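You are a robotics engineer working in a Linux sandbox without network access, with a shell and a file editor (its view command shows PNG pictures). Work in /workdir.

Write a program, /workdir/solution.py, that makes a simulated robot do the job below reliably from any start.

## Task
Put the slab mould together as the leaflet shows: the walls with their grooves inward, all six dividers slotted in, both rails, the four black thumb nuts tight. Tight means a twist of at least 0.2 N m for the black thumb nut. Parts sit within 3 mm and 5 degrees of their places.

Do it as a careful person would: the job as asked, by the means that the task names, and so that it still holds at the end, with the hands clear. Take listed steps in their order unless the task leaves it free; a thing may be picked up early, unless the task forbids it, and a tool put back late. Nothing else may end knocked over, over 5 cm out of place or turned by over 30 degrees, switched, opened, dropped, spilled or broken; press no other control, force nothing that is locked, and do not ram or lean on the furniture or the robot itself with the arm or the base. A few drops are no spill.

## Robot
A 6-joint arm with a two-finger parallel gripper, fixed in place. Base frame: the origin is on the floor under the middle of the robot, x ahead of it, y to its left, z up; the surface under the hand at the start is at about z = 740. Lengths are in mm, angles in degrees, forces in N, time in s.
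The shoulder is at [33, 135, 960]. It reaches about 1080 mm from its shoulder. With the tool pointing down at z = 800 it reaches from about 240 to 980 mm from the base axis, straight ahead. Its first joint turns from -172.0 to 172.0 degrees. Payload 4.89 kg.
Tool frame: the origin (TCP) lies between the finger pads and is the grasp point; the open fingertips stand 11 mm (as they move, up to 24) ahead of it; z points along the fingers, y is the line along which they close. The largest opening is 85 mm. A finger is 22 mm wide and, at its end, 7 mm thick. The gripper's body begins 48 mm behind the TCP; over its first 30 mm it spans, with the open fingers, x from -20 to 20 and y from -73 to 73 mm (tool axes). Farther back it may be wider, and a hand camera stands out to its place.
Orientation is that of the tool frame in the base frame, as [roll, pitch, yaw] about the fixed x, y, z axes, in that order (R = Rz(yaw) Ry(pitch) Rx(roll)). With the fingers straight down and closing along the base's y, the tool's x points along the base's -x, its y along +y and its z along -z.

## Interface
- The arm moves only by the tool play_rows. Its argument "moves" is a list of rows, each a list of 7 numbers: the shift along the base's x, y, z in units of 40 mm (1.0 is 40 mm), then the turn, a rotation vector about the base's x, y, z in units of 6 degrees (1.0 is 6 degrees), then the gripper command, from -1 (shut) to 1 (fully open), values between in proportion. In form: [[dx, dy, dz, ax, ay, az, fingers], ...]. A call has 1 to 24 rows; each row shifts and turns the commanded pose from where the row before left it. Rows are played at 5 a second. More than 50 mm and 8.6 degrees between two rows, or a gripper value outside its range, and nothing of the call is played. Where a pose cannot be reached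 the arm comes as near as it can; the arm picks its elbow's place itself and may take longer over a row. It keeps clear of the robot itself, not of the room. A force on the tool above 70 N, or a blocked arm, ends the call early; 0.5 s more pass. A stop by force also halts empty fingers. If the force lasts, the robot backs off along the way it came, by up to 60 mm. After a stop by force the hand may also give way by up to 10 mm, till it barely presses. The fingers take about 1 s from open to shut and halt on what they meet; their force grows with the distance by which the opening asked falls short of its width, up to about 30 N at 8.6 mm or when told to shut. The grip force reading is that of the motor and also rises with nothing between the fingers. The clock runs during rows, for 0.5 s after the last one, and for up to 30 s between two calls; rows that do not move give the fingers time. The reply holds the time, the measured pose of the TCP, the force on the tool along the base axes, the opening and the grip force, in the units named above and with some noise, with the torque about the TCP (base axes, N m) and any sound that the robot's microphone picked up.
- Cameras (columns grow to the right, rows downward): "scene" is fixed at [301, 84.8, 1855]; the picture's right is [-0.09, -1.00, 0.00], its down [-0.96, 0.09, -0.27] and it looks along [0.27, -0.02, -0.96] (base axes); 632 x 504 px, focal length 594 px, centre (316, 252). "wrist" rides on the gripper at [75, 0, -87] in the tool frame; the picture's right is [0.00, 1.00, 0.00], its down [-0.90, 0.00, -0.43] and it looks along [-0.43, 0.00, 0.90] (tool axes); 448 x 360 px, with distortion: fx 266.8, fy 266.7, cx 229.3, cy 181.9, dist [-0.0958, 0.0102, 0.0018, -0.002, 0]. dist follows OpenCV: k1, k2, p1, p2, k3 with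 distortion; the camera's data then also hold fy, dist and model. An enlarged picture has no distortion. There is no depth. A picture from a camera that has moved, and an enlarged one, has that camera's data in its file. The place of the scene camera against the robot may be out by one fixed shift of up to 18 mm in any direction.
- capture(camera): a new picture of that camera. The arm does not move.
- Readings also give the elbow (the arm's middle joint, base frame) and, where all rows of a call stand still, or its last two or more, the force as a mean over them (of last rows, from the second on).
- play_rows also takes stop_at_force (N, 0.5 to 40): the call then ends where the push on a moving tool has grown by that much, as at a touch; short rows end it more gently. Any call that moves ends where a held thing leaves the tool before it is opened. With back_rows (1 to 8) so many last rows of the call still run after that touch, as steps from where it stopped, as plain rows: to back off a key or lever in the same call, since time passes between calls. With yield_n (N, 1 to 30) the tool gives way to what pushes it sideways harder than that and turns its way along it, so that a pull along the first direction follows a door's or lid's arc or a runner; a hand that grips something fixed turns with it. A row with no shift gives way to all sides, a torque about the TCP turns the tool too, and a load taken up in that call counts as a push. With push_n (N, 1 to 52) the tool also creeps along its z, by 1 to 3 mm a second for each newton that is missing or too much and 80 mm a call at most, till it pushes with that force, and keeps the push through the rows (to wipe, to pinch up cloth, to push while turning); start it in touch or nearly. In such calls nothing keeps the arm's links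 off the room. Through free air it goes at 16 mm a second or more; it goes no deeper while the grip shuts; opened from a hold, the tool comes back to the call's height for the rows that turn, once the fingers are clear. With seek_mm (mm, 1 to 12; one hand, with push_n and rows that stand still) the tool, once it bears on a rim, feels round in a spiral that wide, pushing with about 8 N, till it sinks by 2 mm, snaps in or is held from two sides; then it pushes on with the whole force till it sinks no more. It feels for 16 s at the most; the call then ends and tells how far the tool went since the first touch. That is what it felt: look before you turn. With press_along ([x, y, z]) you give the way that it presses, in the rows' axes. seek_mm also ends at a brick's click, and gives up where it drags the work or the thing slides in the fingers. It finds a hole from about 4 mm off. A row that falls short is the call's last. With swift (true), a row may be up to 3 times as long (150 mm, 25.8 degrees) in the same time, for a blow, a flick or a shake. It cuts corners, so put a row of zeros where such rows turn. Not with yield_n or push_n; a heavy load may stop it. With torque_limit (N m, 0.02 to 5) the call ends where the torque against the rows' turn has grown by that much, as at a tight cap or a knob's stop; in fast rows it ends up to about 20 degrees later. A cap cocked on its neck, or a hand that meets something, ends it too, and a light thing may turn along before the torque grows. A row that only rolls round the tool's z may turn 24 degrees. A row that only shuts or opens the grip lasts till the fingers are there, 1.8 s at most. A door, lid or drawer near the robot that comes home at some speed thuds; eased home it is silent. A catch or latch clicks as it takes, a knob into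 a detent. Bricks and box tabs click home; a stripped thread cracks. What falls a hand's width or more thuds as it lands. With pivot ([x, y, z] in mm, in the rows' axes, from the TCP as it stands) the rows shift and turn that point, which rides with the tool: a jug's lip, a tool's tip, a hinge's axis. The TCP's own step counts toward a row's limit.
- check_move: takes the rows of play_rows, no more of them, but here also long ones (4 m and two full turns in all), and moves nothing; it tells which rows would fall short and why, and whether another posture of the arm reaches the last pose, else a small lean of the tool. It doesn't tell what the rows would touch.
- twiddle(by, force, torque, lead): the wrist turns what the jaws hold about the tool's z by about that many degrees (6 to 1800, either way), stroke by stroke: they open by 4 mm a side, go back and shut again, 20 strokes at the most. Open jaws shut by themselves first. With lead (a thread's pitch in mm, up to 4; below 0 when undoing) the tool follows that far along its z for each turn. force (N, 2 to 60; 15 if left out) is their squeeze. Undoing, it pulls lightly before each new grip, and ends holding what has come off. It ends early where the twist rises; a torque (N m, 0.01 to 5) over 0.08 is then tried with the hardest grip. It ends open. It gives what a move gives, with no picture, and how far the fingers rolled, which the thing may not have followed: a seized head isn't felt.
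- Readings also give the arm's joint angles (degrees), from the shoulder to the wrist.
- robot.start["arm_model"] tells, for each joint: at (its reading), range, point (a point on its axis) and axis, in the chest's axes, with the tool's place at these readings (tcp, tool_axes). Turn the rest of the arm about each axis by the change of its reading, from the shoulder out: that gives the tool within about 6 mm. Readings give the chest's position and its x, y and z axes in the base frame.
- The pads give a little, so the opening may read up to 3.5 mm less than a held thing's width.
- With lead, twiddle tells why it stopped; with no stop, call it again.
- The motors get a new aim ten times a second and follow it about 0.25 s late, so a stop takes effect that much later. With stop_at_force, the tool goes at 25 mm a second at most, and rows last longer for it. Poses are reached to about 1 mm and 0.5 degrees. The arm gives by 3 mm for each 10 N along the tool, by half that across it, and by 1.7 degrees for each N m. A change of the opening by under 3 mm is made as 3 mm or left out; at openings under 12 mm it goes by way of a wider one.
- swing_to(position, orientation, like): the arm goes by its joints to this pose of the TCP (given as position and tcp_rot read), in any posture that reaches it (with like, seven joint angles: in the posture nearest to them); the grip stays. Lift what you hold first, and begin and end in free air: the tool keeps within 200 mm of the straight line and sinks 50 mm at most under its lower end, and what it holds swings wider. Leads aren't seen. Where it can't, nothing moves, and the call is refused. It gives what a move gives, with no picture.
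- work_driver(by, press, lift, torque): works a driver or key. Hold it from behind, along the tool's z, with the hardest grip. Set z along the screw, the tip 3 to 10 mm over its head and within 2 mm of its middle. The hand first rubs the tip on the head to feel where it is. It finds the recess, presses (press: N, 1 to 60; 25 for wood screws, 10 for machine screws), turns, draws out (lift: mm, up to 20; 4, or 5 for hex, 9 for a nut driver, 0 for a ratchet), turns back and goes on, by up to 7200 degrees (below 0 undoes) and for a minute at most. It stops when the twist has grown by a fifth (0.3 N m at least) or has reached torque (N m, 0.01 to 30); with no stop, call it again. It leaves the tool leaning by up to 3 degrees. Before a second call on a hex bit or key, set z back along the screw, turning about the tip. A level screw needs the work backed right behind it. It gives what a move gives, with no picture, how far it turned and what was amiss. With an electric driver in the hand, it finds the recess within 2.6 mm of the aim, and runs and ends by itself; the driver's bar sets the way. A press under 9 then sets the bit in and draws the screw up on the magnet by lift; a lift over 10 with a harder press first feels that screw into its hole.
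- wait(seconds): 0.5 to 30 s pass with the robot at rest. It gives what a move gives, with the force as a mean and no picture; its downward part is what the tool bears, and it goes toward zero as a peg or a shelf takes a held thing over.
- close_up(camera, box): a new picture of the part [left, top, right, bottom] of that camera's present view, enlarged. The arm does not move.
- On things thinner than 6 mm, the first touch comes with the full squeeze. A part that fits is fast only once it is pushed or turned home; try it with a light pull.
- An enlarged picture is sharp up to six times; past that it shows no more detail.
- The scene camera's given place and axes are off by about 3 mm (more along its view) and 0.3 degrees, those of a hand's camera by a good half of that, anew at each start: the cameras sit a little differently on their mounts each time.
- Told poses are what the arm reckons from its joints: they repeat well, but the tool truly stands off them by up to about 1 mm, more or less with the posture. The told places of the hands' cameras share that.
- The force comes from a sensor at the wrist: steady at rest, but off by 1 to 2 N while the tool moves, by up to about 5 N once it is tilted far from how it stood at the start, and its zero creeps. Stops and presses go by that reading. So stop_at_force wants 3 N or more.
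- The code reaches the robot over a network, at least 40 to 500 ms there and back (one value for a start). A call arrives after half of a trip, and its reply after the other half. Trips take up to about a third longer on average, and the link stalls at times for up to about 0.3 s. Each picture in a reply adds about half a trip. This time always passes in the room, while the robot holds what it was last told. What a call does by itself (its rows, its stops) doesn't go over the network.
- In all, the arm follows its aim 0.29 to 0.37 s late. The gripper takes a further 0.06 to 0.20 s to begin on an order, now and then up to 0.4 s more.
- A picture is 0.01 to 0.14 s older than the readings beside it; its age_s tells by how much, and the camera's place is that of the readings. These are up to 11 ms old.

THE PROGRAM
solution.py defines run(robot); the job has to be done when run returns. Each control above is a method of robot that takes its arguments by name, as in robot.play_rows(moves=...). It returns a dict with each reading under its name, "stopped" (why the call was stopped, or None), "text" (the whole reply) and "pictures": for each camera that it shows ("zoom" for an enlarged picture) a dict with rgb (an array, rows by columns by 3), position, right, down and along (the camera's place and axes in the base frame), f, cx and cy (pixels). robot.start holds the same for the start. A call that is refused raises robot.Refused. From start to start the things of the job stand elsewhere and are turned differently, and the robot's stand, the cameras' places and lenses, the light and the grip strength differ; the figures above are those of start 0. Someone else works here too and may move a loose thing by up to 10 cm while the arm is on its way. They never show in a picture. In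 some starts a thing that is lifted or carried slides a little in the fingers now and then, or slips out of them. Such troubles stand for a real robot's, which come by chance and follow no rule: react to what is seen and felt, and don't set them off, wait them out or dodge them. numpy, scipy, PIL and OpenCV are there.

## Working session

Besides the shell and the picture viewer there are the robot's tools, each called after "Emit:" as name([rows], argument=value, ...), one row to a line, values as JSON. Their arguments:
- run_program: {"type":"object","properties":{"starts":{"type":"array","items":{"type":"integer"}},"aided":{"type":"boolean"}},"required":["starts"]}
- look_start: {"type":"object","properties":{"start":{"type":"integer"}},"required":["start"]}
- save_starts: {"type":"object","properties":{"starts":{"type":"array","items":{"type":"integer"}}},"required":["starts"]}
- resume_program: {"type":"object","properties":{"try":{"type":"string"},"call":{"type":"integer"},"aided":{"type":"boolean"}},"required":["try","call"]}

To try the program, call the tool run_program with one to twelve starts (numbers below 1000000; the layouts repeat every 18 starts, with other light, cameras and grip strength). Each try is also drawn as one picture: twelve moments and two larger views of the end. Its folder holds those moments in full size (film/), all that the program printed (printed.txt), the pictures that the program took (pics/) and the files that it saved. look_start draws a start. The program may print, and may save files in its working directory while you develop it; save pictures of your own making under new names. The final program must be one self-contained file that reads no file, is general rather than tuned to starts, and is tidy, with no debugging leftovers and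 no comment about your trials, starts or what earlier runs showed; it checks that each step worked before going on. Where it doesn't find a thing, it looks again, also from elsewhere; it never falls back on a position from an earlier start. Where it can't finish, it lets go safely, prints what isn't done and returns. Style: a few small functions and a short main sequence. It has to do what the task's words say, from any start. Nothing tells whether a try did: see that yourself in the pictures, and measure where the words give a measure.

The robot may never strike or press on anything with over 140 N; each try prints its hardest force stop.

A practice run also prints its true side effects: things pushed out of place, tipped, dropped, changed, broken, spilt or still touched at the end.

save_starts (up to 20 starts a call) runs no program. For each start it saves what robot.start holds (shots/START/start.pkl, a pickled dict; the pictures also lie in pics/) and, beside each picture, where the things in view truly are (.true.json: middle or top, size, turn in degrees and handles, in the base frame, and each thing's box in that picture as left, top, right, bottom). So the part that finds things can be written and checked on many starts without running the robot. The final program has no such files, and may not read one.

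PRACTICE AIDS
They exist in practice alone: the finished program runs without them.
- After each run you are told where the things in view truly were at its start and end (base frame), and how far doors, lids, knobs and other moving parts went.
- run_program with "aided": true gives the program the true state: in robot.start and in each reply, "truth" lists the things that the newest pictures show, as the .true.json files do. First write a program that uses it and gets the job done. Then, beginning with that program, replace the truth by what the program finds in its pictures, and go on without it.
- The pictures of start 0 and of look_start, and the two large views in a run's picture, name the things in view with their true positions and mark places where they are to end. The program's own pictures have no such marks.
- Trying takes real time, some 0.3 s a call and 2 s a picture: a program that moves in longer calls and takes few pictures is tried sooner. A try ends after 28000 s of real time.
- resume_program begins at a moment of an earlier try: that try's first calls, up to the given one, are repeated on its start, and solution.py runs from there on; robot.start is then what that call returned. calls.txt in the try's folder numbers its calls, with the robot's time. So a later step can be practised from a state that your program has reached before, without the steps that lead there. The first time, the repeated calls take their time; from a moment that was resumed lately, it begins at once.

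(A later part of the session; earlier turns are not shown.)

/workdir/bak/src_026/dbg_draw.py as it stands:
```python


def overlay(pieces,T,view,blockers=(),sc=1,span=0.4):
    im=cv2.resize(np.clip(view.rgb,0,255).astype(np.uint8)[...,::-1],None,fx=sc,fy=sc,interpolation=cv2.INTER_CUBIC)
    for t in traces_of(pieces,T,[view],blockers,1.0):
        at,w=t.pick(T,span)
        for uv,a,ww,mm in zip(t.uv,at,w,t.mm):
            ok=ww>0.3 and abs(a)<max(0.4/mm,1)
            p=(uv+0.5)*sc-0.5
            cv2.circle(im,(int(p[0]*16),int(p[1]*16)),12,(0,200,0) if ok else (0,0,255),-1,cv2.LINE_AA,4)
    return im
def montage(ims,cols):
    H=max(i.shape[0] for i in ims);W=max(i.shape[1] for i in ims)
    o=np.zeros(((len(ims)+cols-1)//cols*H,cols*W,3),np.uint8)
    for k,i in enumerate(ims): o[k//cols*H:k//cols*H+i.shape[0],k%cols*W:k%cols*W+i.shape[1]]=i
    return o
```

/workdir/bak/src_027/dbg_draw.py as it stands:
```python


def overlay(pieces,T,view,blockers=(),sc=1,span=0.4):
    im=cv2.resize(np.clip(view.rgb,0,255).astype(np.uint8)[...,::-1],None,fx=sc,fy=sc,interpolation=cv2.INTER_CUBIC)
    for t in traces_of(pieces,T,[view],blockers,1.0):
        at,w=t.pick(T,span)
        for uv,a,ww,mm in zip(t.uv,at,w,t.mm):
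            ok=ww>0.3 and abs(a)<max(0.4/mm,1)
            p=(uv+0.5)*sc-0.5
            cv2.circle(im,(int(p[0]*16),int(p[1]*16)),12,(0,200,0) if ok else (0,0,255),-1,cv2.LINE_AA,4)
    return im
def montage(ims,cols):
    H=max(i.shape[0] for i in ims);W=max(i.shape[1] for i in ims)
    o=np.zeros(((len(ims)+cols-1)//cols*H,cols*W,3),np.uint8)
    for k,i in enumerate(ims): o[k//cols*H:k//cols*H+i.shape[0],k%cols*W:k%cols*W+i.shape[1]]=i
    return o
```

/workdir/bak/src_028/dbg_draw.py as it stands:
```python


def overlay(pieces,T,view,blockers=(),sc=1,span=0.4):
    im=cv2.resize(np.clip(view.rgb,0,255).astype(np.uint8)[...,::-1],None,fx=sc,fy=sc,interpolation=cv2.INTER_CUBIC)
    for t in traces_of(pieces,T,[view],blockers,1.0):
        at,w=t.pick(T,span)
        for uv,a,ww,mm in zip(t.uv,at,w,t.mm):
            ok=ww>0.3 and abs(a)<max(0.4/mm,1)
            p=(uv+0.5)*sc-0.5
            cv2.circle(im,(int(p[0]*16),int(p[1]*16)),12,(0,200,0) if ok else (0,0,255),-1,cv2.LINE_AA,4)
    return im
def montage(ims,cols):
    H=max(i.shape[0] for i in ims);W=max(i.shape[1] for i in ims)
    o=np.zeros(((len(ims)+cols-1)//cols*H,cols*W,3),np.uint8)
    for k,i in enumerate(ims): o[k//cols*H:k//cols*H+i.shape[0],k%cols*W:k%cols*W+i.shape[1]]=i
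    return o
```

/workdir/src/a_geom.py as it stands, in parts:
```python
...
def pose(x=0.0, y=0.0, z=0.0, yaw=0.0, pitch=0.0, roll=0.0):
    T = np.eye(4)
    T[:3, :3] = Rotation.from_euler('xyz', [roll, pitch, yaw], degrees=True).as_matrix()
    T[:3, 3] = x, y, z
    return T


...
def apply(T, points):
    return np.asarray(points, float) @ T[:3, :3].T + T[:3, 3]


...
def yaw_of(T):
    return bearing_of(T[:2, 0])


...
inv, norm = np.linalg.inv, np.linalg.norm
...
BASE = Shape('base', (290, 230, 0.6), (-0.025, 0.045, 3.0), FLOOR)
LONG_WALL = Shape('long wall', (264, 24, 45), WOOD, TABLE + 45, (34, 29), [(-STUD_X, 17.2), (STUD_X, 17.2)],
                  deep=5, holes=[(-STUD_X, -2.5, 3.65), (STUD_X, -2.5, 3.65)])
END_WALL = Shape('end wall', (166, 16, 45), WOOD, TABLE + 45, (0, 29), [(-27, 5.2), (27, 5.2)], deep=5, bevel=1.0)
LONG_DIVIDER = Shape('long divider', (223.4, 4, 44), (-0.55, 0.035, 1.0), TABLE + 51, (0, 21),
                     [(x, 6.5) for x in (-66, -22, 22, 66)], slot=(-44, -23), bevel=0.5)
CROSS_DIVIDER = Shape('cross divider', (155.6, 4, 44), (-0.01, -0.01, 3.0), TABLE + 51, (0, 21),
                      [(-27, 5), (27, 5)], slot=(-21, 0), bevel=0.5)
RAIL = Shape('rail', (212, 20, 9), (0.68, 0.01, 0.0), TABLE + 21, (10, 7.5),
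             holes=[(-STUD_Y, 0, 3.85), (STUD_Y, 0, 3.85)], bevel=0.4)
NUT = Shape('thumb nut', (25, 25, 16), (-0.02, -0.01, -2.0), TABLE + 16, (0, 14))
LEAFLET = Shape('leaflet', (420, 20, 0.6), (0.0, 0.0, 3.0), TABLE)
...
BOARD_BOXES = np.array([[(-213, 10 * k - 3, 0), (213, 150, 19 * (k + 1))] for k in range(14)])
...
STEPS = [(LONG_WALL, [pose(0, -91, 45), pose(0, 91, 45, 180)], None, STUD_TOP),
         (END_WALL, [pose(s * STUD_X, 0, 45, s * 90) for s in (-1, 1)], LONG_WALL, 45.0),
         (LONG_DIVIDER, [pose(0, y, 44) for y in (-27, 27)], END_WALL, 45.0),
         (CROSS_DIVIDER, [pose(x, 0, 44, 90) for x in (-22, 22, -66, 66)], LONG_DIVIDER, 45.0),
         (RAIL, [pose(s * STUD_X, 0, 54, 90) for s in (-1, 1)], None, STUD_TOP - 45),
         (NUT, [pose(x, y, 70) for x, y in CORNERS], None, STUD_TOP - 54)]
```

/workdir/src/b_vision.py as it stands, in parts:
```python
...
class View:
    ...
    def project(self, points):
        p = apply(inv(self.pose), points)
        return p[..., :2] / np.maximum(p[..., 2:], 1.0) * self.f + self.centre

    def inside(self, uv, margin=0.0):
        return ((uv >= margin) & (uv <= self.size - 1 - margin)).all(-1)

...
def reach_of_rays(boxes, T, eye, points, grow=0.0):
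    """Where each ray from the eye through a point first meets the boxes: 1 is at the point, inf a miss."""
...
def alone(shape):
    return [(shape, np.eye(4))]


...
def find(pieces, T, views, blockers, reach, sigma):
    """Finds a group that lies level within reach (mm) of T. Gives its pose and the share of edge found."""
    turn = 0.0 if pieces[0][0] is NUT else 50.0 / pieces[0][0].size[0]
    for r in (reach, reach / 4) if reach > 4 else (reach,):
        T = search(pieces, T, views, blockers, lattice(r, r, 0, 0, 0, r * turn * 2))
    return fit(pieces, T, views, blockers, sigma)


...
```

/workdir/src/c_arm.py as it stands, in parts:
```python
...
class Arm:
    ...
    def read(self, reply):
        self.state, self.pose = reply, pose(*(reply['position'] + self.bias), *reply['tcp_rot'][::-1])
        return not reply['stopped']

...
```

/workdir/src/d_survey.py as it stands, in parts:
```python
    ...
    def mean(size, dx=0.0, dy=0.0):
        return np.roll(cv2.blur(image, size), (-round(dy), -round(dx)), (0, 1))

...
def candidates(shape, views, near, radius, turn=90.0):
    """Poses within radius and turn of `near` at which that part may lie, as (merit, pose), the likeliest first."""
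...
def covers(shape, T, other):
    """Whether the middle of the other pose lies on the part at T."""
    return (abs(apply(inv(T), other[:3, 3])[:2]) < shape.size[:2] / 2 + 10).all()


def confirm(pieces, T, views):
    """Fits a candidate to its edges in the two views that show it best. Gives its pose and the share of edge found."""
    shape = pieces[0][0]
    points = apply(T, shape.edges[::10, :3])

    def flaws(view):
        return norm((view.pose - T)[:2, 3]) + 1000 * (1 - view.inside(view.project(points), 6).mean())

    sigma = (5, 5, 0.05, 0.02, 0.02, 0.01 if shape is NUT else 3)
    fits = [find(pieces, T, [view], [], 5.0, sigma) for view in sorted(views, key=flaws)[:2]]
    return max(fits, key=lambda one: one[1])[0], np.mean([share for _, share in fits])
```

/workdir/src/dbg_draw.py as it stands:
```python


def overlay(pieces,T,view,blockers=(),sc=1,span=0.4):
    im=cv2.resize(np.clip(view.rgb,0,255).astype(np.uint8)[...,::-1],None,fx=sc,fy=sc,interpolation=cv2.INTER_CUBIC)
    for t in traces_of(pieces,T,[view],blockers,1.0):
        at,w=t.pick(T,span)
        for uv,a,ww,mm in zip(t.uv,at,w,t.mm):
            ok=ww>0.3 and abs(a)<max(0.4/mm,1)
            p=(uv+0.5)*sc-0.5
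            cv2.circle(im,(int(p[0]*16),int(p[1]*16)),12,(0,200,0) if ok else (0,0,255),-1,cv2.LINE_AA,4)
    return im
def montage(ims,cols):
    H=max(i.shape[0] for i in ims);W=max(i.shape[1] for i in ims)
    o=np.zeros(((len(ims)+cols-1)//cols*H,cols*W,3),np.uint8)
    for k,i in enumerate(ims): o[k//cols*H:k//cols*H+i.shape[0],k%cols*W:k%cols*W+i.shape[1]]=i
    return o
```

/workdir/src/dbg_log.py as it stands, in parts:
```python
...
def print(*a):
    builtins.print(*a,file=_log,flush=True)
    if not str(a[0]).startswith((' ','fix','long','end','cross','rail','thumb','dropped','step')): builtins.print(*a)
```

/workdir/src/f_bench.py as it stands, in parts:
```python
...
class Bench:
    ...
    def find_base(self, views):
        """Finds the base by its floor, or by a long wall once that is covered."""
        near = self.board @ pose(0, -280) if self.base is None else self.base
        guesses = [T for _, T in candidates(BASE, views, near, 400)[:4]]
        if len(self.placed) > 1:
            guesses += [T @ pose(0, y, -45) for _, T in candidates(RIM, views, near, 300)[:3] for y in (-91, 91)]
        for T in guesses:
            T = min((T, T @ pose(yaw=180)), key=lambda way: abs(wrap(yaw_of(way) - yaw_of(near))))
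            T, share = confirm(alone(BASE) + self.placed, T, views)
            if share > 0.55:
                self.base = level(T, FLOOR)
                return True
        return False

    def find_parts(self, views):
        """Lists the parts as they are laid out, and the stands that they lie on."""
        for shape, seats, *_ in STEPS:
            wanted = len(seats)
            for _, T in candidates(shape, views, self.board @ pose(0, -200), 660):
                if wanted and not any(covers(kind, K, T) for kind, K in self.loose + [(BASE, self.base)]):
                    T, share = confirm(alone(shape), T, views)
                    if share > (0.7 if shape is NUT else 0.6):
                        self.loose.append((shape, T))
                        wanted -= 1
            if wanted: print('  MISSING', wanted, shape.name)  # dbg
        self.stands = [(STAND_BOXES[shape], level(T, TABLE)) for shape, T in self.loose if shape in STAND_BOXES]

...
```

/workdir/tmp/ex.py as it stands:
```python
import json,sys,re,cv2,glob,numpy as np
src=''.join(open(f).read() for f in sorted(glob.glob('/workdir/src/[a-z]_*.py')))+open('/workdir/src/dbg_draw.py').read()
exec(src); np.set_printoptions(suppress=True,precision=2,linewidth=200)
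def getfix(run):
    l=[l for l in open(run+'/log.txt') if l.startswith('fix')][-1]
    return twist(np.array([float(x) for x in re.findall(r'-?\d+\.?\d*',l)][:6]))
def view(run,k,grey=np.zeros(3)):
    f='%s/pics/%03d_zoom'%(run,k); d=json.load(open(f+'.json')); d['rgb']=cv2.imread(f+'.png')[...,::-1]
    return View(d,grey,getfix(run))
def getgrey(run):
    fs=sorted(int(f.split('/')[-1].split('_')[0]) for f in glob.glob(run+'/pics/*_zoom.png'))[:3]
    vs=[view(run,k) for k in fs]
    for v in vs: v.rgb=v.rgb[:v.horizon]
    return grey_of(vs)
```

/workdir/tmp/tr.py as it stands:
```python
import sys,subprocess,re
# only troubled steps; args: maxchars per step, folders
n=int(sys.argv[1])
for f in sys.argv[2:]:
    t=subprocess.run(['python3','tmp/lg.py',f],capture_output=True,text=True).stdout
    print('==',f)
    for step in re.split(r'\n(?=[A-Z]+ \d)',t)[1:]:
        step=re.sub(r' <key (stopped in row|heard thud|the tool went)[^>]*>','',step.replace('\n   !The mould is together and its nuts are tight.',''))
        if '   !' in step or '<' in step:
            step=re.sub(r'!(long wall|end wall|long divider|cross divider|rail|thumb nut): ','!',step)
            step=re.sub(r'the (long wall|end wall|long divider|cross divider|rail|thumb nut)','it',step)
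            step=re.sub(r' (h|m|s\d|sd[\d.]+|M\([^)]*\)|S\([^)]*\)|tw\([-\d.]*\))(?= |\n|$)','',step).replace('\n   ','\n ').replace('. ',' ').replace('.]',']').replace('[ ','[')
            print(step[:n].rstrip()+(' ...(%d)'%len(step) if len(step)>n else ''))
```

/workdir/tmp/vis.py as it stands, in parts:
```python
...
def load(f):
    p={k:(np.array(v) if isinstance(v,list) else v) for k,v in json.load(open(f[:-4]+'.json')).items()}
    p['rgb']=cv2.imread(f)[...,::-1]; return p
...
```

View /workdir/runs/031_start153/film.png

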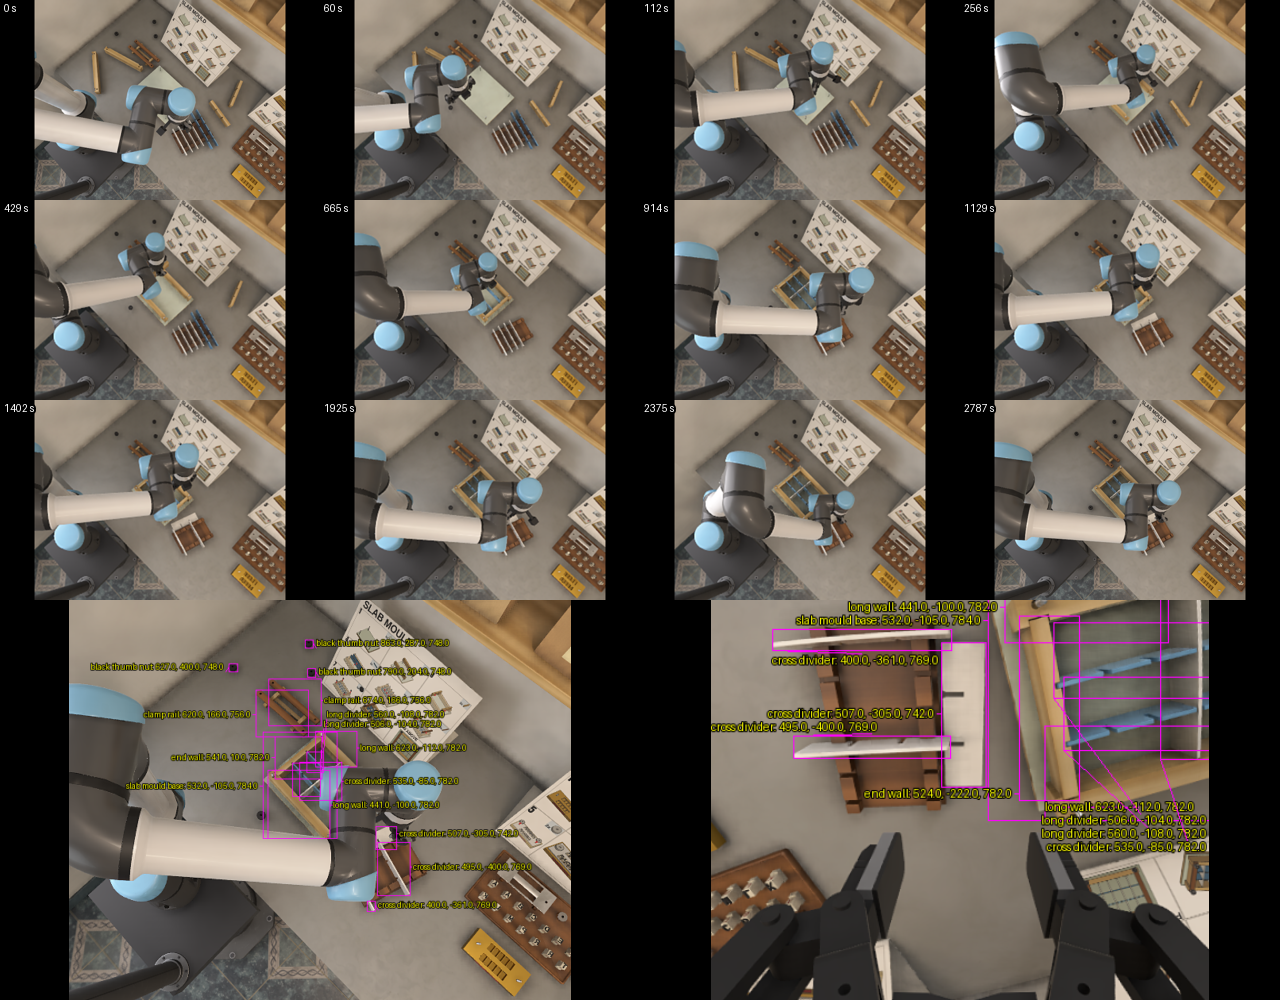

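```bash
cd /workdir
python3 tmp/tr.py 700 runs/031_start156 | grep -A4 "^TN" | cut -c1-500; cat > tmp/q.py <<'E'
exec(open('tmp/ex.py').read())
def sweep_views(run):
    ks=sorted(int(f.split('/')[-1].split('_')[0]) for f in glob.glob(run+'/pics/*_zoom.png'))[:45]
    g=getgrey(run); out=[]
    for k in ks:
        v=view(run,k,g)
        if v.f>300: break
        v.size[1],v.rgb=v.horizon,v.rgb[:v.horizon]; out.append(v)
    return out
if __name__=='__main__':
  for run,P in (('runs/031_start146',(944,39,756)),('runs/031_start156',(793,425,756))):
    vs=sweep_views(run)
    for m,T in candidates(LEAFLET,vs[:3],pose(760,-200,0,-100),500,70):
        B=T@pose(0,-10); break
    vs=vs[3:]
    print(run,len(vs),'board',B[:2,3],yaw_of(B))
    for m,T in candidates(NUT,vs,B@pose(0,-200),660)[:8]:
        T2,sh=confirm(alone(NUT),T,vs); print(round(float(m),2),T[:2,3].round(),apply(inv(B),T[:3,3]).round(),round(sh,2))
    print('P',apply(inv(B),P).round(),[(v.project(np.array(P,float)).round().tolist()) for v in vs if v.inside(v.project(np.array(P,float)))])
E
python3 tmp/q.py
```

```text
TN 2471 w26.1 z4.7! tw(0.8T) p0.9 <again 0.0 2 the twist at the wrist rose to the torque asked for> <again 0.0 2 the twist at the wrist rose to the torque asked for> <again 0.0 2 the twist at the wrist rose to the torque asked for> <again 0.0 2 the twist at the wrist rose to the torque asked for>
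 !
runs/031_start146 16 board [ 846.31 -222.86] -89.240234591084
1.15 [ 654. -129.] [ -96. -191.   16.] 0.97
1.14 [ 751. -310.] [ 86. -96.  16.] 1.0
1.11 [ 680. -214.] [ -11. -166.   16.] 0.99
0.68 [ 729. -538.] [ 314. -121.   16.] 0.43
0.64 [ 659. -527.] [ 301. -191.   16.] 0.38
0.64 [934.  40.] [-261.   91.   16.] 0.35
0.59 [ 107. -569.] [ 336. -744.   16.] 0.11
0.58 [685. 161.] [-386. -156.   16.] 0.48
P [-261.  101.   16.] [[109.0, 81.0], [131.0, 160.0]]
runs/031_start156 16 board [899.92 -42.13] -89.240234591084
1.89 [157. -88.] [  36. -744.   16.] 0.23
1.6 [792. 425.] [-469. -101.   16.] 1.0
1.58 [ 163. -203.] [ 151. -739.   16.] 0.28
1.37 [673. 411.] [-456. -221.   16.] 1.0
1.24 [847. -69.] [ 26. -54.  16.] 1.0
1.08 [724.  87.] [-131. -174.   16.] 1.0
1.0 [191. -15.] [ -36. -709.   16.] 0.23
0.95 [ 275. -114.] [  64. -626.   16.] 0.27
P [-469. -101.   16.] [[249.0, 143.0], [249.0, 203.0], [413.0, 17.0], [377.0, 121.0]]
```

```bash
cd /workdir && sed -n 1,3p runs/031_start156/log.txt | cut -c1-100; python3 tmp/tr.py 900 runs/031_start156 | cut -c1-300 | head -20; cat > tmp/q2.py <<'E'
exec(open('tmp/q.py').read().split("if __name__")[0])
run='runs/031_start146'; vs=sweep_views(run)[3:]; P=np.array([944,39,756.])
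ims=[]
for v in vs:
    uv=v.project(P)
    if v.inside(uv):
        im=overlay(alone(NUT),pose(*P),v,sc=3); print(v.pose[:3,3],v.f,v.size)
        u,w=(uv*3).astype(int); ims.append(im[max(w-150,0):w+150,max(u-200,0):u+200])
        for r in (5,12): print(r,[(x[:2,3].round(1) if np.ndim(x) else round(x,2)) for x in find(alone(NUT),pose(934,40,756),[v],[],r,(5,5,.05,.02,.02,.01))])
cv2.imwrite('tmp/o.png',montage(ims,2))
E
python3 tmp/q2.py
```

```text
fix [ 0.29 -0.55  2.37  0.32  0.2  -0.04  1.9   2.16  0.    0.02 -0.05 -0.15] [0.16 0.14 0.07 0.21 0
  MISSING 1 long wall
step long wall 105.8
== runs/031_start156
LW 105 w24.1 <DROP [603 180 906] [-43 258 146]>
 !injected <hunt 0 [597.4 213.1 762.5] 0 1.69 [2, 2, 2, 2] True> <truth [([470, 286, 762], 0, [-185, 351, 3]), ([597, 212, 762], 0, [-52, 289, 2])]> w24.1 <DROP [599 180 810] [-46 257 51]>
 !injected <hunt 0 [597.1 213.7 762.3] 0 1.72 [2, 2, 2, 2] True> <truth [([470, 286, 762], 0, [-185, 351, 2]), ([597, 212, 762], 0, [-51, 289, 2])]> g(r19.7,c-4.7,w24,F,t0) w24.1 <DROP [514 266 905] [-140 335 145]>
 !injected <hunt 0 [546 266.4 785.8] 19 1.61 [2, 2, 2, 2] False> <hunt 0 [469.2 288 762.2] 0 1.46 [2, 2, 2, 2] True> <truth [([469, 287, 762], 0, [-186, 351, 2]), ([546, 267, 786], 18, [-108, 339, 26])]> g(r19.6,c-4.7,w24,F,t0) w24.1 <down 0 -17.4 [0.4 -0 21.7] [514 266 776]> L0.57 <lerr [0.6 3.3] 1
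 !it is not as it was <hunt 0 [595.1 275.6 751.6] 89 2.11 [2, 2, 2, 2] True> <truth [([511, 265, 776], 10, [-142, 334, 16]), ([595, 275, 752], 90 ...(1044)
LW 687
 !a long wall is missing <hunt 0 [462.1 239.7 752.6] 89 2.16 [2, 2, 2, 2] True> <truth [([460, 242, 752], 90, [-191, 306, -7])]> g(r23.4,c-0.7,w45,F,t1) w45.2 <toppled 28.1> <down 0 15.6 [0.5 0.2 -0.6] [514 266 765]> <lerr [1.1 -1.2] 180> w24.1 <DROP [543 206 905] [-104 277 146]>
 !injected <hunt 0 [515.9 264.3 762.8] 1 1.58 [2, 2, 2, 2] True> <truth [([516, 263, 762], 180, [-137, 332, 3])]> g(r20.1,c-4.7,w24,F,t1) w24.1 <down 0 3.4 [0.5 0.5 0.6] [514 266 776]> <lerr [1.2 -0.6] 180> w24.1 z0.7! p0.9
TN 2471 w26.1 z4.7! tw(0.8T) p0.9 <again 0.0 2 the twist at the wrist rose to the torque asked for> <again 0.0 2 the twist at the wrist rose to the torque asked for> <again 0.0 2 the twist at the wrist rose to the torque asked for> <again 0.0 2 the twist at the wrist rose to the torque asked for>
 !
[ 675.14  -65.11 1070.43] 233.0 [448 210]
5 [array([935.5,  43.1]), np.float64(0.47)]
12 [array([943.8,  37.6]), np.float64(0.89)]
[ 685.   -164.05 1087.14] 233.0 [448 210]
5 [array([928.5,  48.5]), np.float64(0.19)]
12 [array([930.1,  49.5]), np.float64(0.22)]
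```

View /workdir/tmp/o.png

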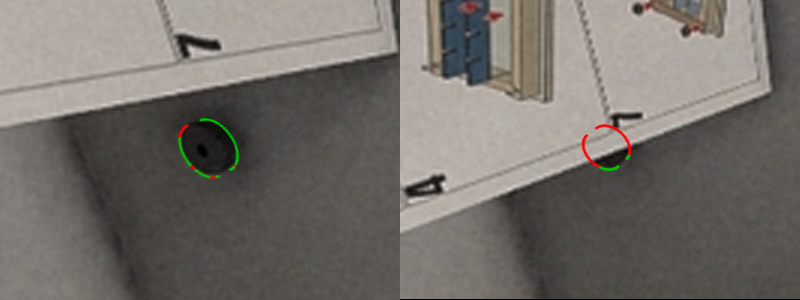

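```bash
cd /workdir && cat > tmp/sv.py <<'E'
exec(open('tmp/q.py').read().split("if __name__")[0])
def truth(s):
    out=[]
    for k in (s%18,s%18+18,s%18+36):
        for f in glob.glob('shots/%d/pics/*.true.json'%k):
            d=json.load(open(f)); d=d if isinstance(d,list) else next(v for v in d.values() if isinstance(v,list) and v and isinstance(v[0],dict))
            out+=d
    return out
def board_of(vs):
    for m,T in candidates(LEAFLET,vs[:3],pose(760,-200,0,-100),500,70):
        if m>.6: return T@pose(0,-10)
if __name__=='__main__':
  for run in sys.argv[1:]:
    s=int(run.split('start')[1]); vs=sweep_views(run); B=board_of(vs); tr=truth(s)
    if B is None: print(s,'no board'); continue
    vs=vs[3:]; out=[]
    for shape,seats,*_ in STEPS:
        n=len(seats); c=[]
        P=np.array([t['centre'][:2] for t in tr if t['name'].endswith(shape.name)])
        for m,T in candidates(shape,vs,B@pose(0,-200),660)[:n+(5 if shape is NUT else 2)]:
            T2,sh=confirm(alone(shape),T,vs,*([[(BOARD_BOXES,B)]] if confirm.__code__.co_argcount>3 else []))
            e=norm(P-T2[:2,3],axis=1).min(); c.append((sh,e,m))
        tru=[x for x in c if x[1]<15]; fal=[x for x in c if x[1]>=15]
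        if shape is NUT and len(tru)<4 and fal: fal.sort(); tru.append((fal.pop()[0],0,0))
        lo=min([x[0] for x in tru]+[1]); hi=max([x[0] for x in fal]+[0]); e=max([x[1] for x in tru]+[0])
        if len(tru)<n or lo<.8 or hi>.55 or e>4: out.append('%s %d/%d lo%.2f hi%.2f e%.0f'%(''.join(w[0] for w in shape.name.split()),len(tru),n,lo,hi,e))
    print(s,s%18,' | '.join(out),flush=True)
E
(python3 tmp/sv.py runs/027_start* runs/031_start15[6-9] runs/031_start161 > tmp/sv1.txt &  python3 tmp/sv.py runs/028_start* runs/026_start12[0-4] > tmp/sv2.txt; wait); cat tmp/sv1.txt tmp/sv2.txt
```

```text
132 6 lw 2/2 lo0.71 hi0.28 e1 | ew 2/2 lo0.78 hi0.43 e1 | r 2/2 lo0.68 hi0.35 e1
133 7 lw 2/2 lo0.78 hi0.24 e1 | cd 4/4 lo0.75 hi0.40 e2
134 8 ld 2/2 lo0.65 hi0.36 e1
135 9 lw 2/2 lo0.78 hi0.33 e2 | ew 2/2 lo0.84 hi0.61 e2 | ld 2/2 lo0.72 hi0.47 e2 | cd 4/4 lo0.70 hi0.39 e2 | r 2/2 lo0.79 hi0.28 e3
136 10 lw 2/2 lo0.74 hi0.41 e1 | ld 2/2 lo0.84 hi0.67 e1 | cd 4/4 lo0.74 hi0.41 e3
137 11 lw 2/2 lo0.66 hi0.41 e1 | ew 2/2 lo0.82 hi0.55 e1 | ld 2/2 lo0.72 hi0.58 e1
138 12 lw 2/2 lo0.76 hi0.33 e1 | ew 2/2 lo0.74 hi0.41 e1 | tn 4/4 lo1.00 hi0.55 e2
139 13 lw 2/2 lo0.76 hi0.34 e2 | ld 2/2 lo0.69 hi0.41 e2 | cd 4/4 lo0.76 hi0.37 e2 | r 2/2 lo0.78 hi0.33 e2
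140 14 ld 2/2 lo0.80 hi0.31 e1 | cd 4/4 lo0.71 hi0.47 e1
141 15 ew 2/2 lo0.84 hi0.58 e2
142 16 lw 2/2 lo0.72 hi0.50 e2 | ew 2/2 lo0.82 hi0.59 e1 | ld 2/2 lo0.71 hi0.20 e1 | r 2/2 lo0.76 hi0.24 e2
143 17 lw 2/2 lo0.80 hi0.24 e2 | ld 2/2 lo0.69 hi0.30 e1 | cd 4/4 lo0.78 hi0.40 e1
156 12 lw 2/2 lo0.57 hi0.36 e2 | ew 2/2 lo0.77 hi0.43 e2 | cd 4/4 lo0.73 hi0.40 e1 | r 2/2 lo0.79 hi0.41 e2
157 13 lw 2/2 lo0.75 hi0.33 e2 | cd 4/4 lo0.75 hi0.57 e2
158 14 ld 2/2 lo0.77 hi0.33 e1 | r 2/2 lo0.74 hi0.35 e1
159 15 ld 2/2 lo0.79 hi0.56 e1 | cd 3/4 lo0.83 hi0.71 e1
161 17 ld 2/2 lo0.69 hi0.32 e1 | cd 4/4 lo0.80 hi0.48 e1
144 0 lw 2/2 lo0.63 hi0.31 e0 | ld 2/2 lo0.77 hi0.56 e1 | cd 4/4 lo0.72 hi0.38 e1
145 1 ld 2/2 lo0.74 hi0.39 e2
146 2 ew 2/2 lo0.85 hi0.61 e1 | ld 2/2 lo0.63 hi0.35 e1 | cd 4/4 lo0.78 hi0.39 e2 | tn 4/4 lo0.63 hi0.55 e1
147 3 lw 0/2 lo1.00 hi0.22 e0 | ld 2/2 lo0.78 hi0.64 e1 | cd 4/4 lo0.73 hi0.21 e2 | r 0/2 lo1.00 hi0.49 e0 | tn 3/4 lo0.52 hi0.46 e2
148 4 
149 5 lw 2/2 lo0.66 hi0.27 e2 | ew 2/2 lo0.81 hi0.56 e1 | ld 2/2 lo0.71 hi0.26 e2 | cd 4/4 lo0.79 hi0.45 e2
150 6 lw 2/2 lo0.70 hi0.40 e1 | ew 2/2 lo0.80 hi0.50 e2 | ld 2/2 lo0.69 hi0.30 e1 | cd 4/4 lo0.77 hi0.40 e1 | r 2/2 lo0.78 hi0.43 e2
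151 7 lw 2/2 lo0.78 hi0.31 e1 | ew 2/2 lo0.80 hi0.47 e1 | ld 2/2 lo0.73 hi0.51 e2 | cd 4/4 lo0.76 hi0.39 e3 | r 2/2 lo0.77 hi0.38 e2
152 8 ld 2/2 lo0.65 hi0.36 e1
153 9 lw 2/2 lo0.79 hi0.33 e1 | ew 2/2 lo0.83 hi0.59 e1 | ld 2/2 lo0.63 hi0.52 e0 | cd 4/4 lo0.65 hi0.39 e1
154 10 lw 2/2 lo0.73 hi0.36 e2 | ld 2/2 lo0.85 hi0.64 e1 | cd 4/4 lo0.79 hi0.37 e3
155 11 lw 2/2 lo0.72 hi0.46 e1 | ld 2/2 lo0.72 hi0.64 e2 | cd 4/4 lo0.76 hi0.61 e1
120 12 lw 2/2 lo0.71 hi0.36 e1 | ew 2/2 lo0.76 hi0.41 e1 | cd 4/4 lo0.80 hi0.20 e1
121 13 lw 2/2 lo0.75 hi0.33 e1 | cd 4/4 lo0.76 hi0.04 e1
122 14 cd 4/4 lo0.80 hi0.42 e2 | r 2/2 lo0.74 hi0.30 e1
123 15 ld 2/2 lo0.73 hi0.62 e2 | cd 4/4 lo0.79 hi0.41 e3
124 16 lw 2/2 lo0.73 hi0.48 e1 | ld 2/2 lo0.69 hi0.25 e1 | cd 4/4 lo0.75 hi0.16 e1
```

```bash
cd /workdir && python3 - <<'E'
def sub(f,a,b):
    s=open(f).read(); assert s.count(a)==1,(f,a,s.count(a)); open(f,'w').write(s.replace(a,b))
s=open('src/d_survey.py').read(); a=s.index('def confirm(')
s=s[:a]+'''def confirm(pieces, T, views, blockers):
    """Fits a candidate to its edges in the two views that show it best. Gives its pose and the share of edge found."""
    shape = pieces[0][0]
    points = apply(T, shape.edges[::10, :3])

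    def flaws(view):
        clear = [reach_of_rays(*blocker, view.pose[:3, 3], points) > 1 for blocker in blockers]
        return norm((view.pose - T)[:2, 3]) + 1000 * (1 - np.all([view.inside(view.project(points), 6), *clear], 0).mean())

    reach, sigma = (12.0, (5, 5, 0.05, 0.02, 0.02, 0.01)) if shape is NUT else (5.0, (5, 5, 0.05, 0.02, 0.02, 3))
    best = sorted(views, key=flaws)[:2]
    fits = [find(pieces, T, [view], [], reach, sigma) for view in best if flaws(view) < flaws(best[0]) + 400]
    return max(fits, key=lambda one: one[1])[0], np.mean([share for _, share in fits])
'''
open('src/d_survey.py','w').write(s)
sub('src/f_bench.py',"confirm(alone(BASE) + self.placed, T, views)","confirm(alone(BASE) + self.placed, T, views, [])")
sub('src/f_bench.py',"confirm(alone(shape), T, views)","confirm(alone(shape), T, views, [(BOARD_BOXES, self.board)])")
E
cat > tmp/sv2.py <<'E'
exec(open('tmp/sv.py').read().split("if __name__=='__main__':\n  for run")[0])
import pickle
out=[]
for run in sys.argv[2:]:
    s=int(run.split('start')[1]); vs=sweep_views(run); B=board_of(vs); tr=truth(s)
    if B is None: continue
    vs=vs[3:]
    known=[(sh,pose(*t['centre'],t['yaw'])) for t in tr for sh in (BASE,LONG_WALL,END_WALL,LONG_DIVIDER,CROSS_DIVIDER,RAIL,NUT) if t['name'].endswith(sh.name)]
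    for shape,seats,*_ in STEPS:
        P=np.array([t['centre'][:2] for t in tr if t['name'].endswith(shape.name)])
        for k,(m,T) in enumerate(candidates(shape,vs,B@pose(0,-200),660)[:len(seats)+6]):
            T2,sh=confirm(alone(shape),T,vs,[(BOARD_BOXES,B)])
            order=[BASE]+[x[0] for x in STEPS]
            cov=any(covers(kind,K,T) for kind,K in known if order.index(kind)<order.index(shape))
            out.append((s,shape.name,k,float(m),float(sh),float(norm(P-T2[:2,3],axis=1).min()),cov,apply(inv(B),T2[:3,3])[:2].round()))
pickle.dump(out,open(sys.argv[1],'wb'))
E
(python3 tmp/sv2.py tmp/a1.pkl runs/027_start* runs/031_start15[6-9] runs/031_start161  &  python3 tmp/sv2.py tmp/a2.pkl runs/028_start14[45689] runs/028_start15* runs/026_start12[0-4] ; wait); cat > tmp/sv3.py <<'E'
import pickle,numpy as np
o=pickle.load(open('tmp/a1.pkl','rb'))+pickle.load(open('tmp/a2.pkl','rb'))
for name in dict.fromkeys(r[1] for r in o):
    t=[r for r in o if r[1]==name and r[5]<15]; f=[r for r in o if r[1]==name and r[5]>=15 and not r[6] and r[4]>.45 and (r[4]<.93 or 'nut' not in name)]
    fmt=lambda r:'%d#%d m%.1f s%.2f'%(r[0],r[2],r[3],r[4])
    print(name,len(t),'merit',np.percentile([r[3] for r in t],[0,10,50]).round(2),'\n  low true',[fmt(r) for r in sorted(t,key=lambda r:r[4]*r[3]**.3)[:5]],'\n  high false',[fmt(r)+' %s'%r[7].astype(int) for r in sorted(f,key=lambda r:-r[4]*r[3]**.3)[:7]])
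E
python3 tmp/sv3.py
```

```text
long wall 66 merit [1.86 2.37 2.62] 
  low true ['137#1 m2.6 s0.55', '156#1 m2.4 s0.57', '155#1 m2.6 s0.57', '120#1 m2.5 s0.58', '144#1 m2.4 s0.63'] 
  high false ['138#2 m1.4 s0.47 [383 -26]', '122#3 m1.4 s0.46 [ 84 -74]', '155#3 m1.4 s0.46 [260  50]', '124#3 m1.2 s0.48 [354   4]']
end wall 66 merit [2.35 2.4  2.58] 
  low true ['138#0 m2.8 s0.74', '132#0 m2.4 s0.78', '120#0 m2.8 s0.76', '156#0 m2.7 s0.77', '145#1 m2.4 s0.81'] 
  high false []
long divider 66 merit [1.15 1.36 1.88] 
  low true ['153#1 m1.4 s0.63', '146#1 m1.8 s0.63', '152#1 m1.7 s0.65', '134#1 m1.9 s0.65', '123#0 m1.4 s0.73'] 
  high false ['136#2 m0.9 s0.67 [ 307 -371]', '154#2 m1.0 s0.64 [ 259 -362]', '155#2 m1.0 s0.64 [ 305 -349]', '123#2 m0.9 s0.62 [ 290 -390]', '159#3 m0.9 s0.60 [ 318 -363]', '137#2 m0.9 s0.58 [ 301 -348]', '144#2 m0.9 s0.57 [ 358 -366]']
cross divider 131 merit [0.92 1.22 1.44] 
  low true ['153#3 m1.2 s0.65', '153#2 m1.2 s0.65', '133#3 m1.0 s0.74', '151#3 m1.2 s0.72', '135#3 m1.3 s0.70'] 
  high false ['159#3 m1.4 s0.71 [ 251 -416]', '157#5 m0.9 s0.57 [581  21]', '149#7 m0.8 s0.52 [592 -46]', '124#6 m0.8 s0.50 [577 -54]', '133#6 m0.8 s0.50 [-46 386]', '133#9 m0.8 s0.49 [ 233 -400]', '140#4 m0.8 s0.47 [552 -60]']
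rail 66 merit [1.78 1.82 2.06] 
  low true ['132#0 m2.2 s0.68', '122#1 m1.8 s0.74', '158#1 m1.8 s0.74', '142#1 m2.0 s0.76', '139#1 m1.9 s0.78'] 
  high false ['155#2 m1.3 s0.55 [ 538 -204]', '121#6 m0.8 s0.49 [560 -33]', '157#6 m0.8 s0.46 [560 -36]']
thumb nut 99 merit [0.61 1.08 1.34] 
  low true ['146#7 m0.6 s0.63', '148#3 m0.8 s0.94', '122#6 m0.7 s1.00', '137#2 m0.9 s0.97', '158#6 m0.8 s1.00'] 
  high false ['142#4 m1.1 s0.92 [-335 -268]', '149#4 m0.9 s0.89 [-237 -301]', '144#0 m1.6 s0.73 [ 333 -729]', '120#6 m0.9 s0.79 [ 147 -740]', '138#0 m1.9 s0.63 [ 147 -736]', '156#2 m1.6 s0.56 [ 150 -740]', '156#0 m1.9 s0.48 [  34 -738]']
```

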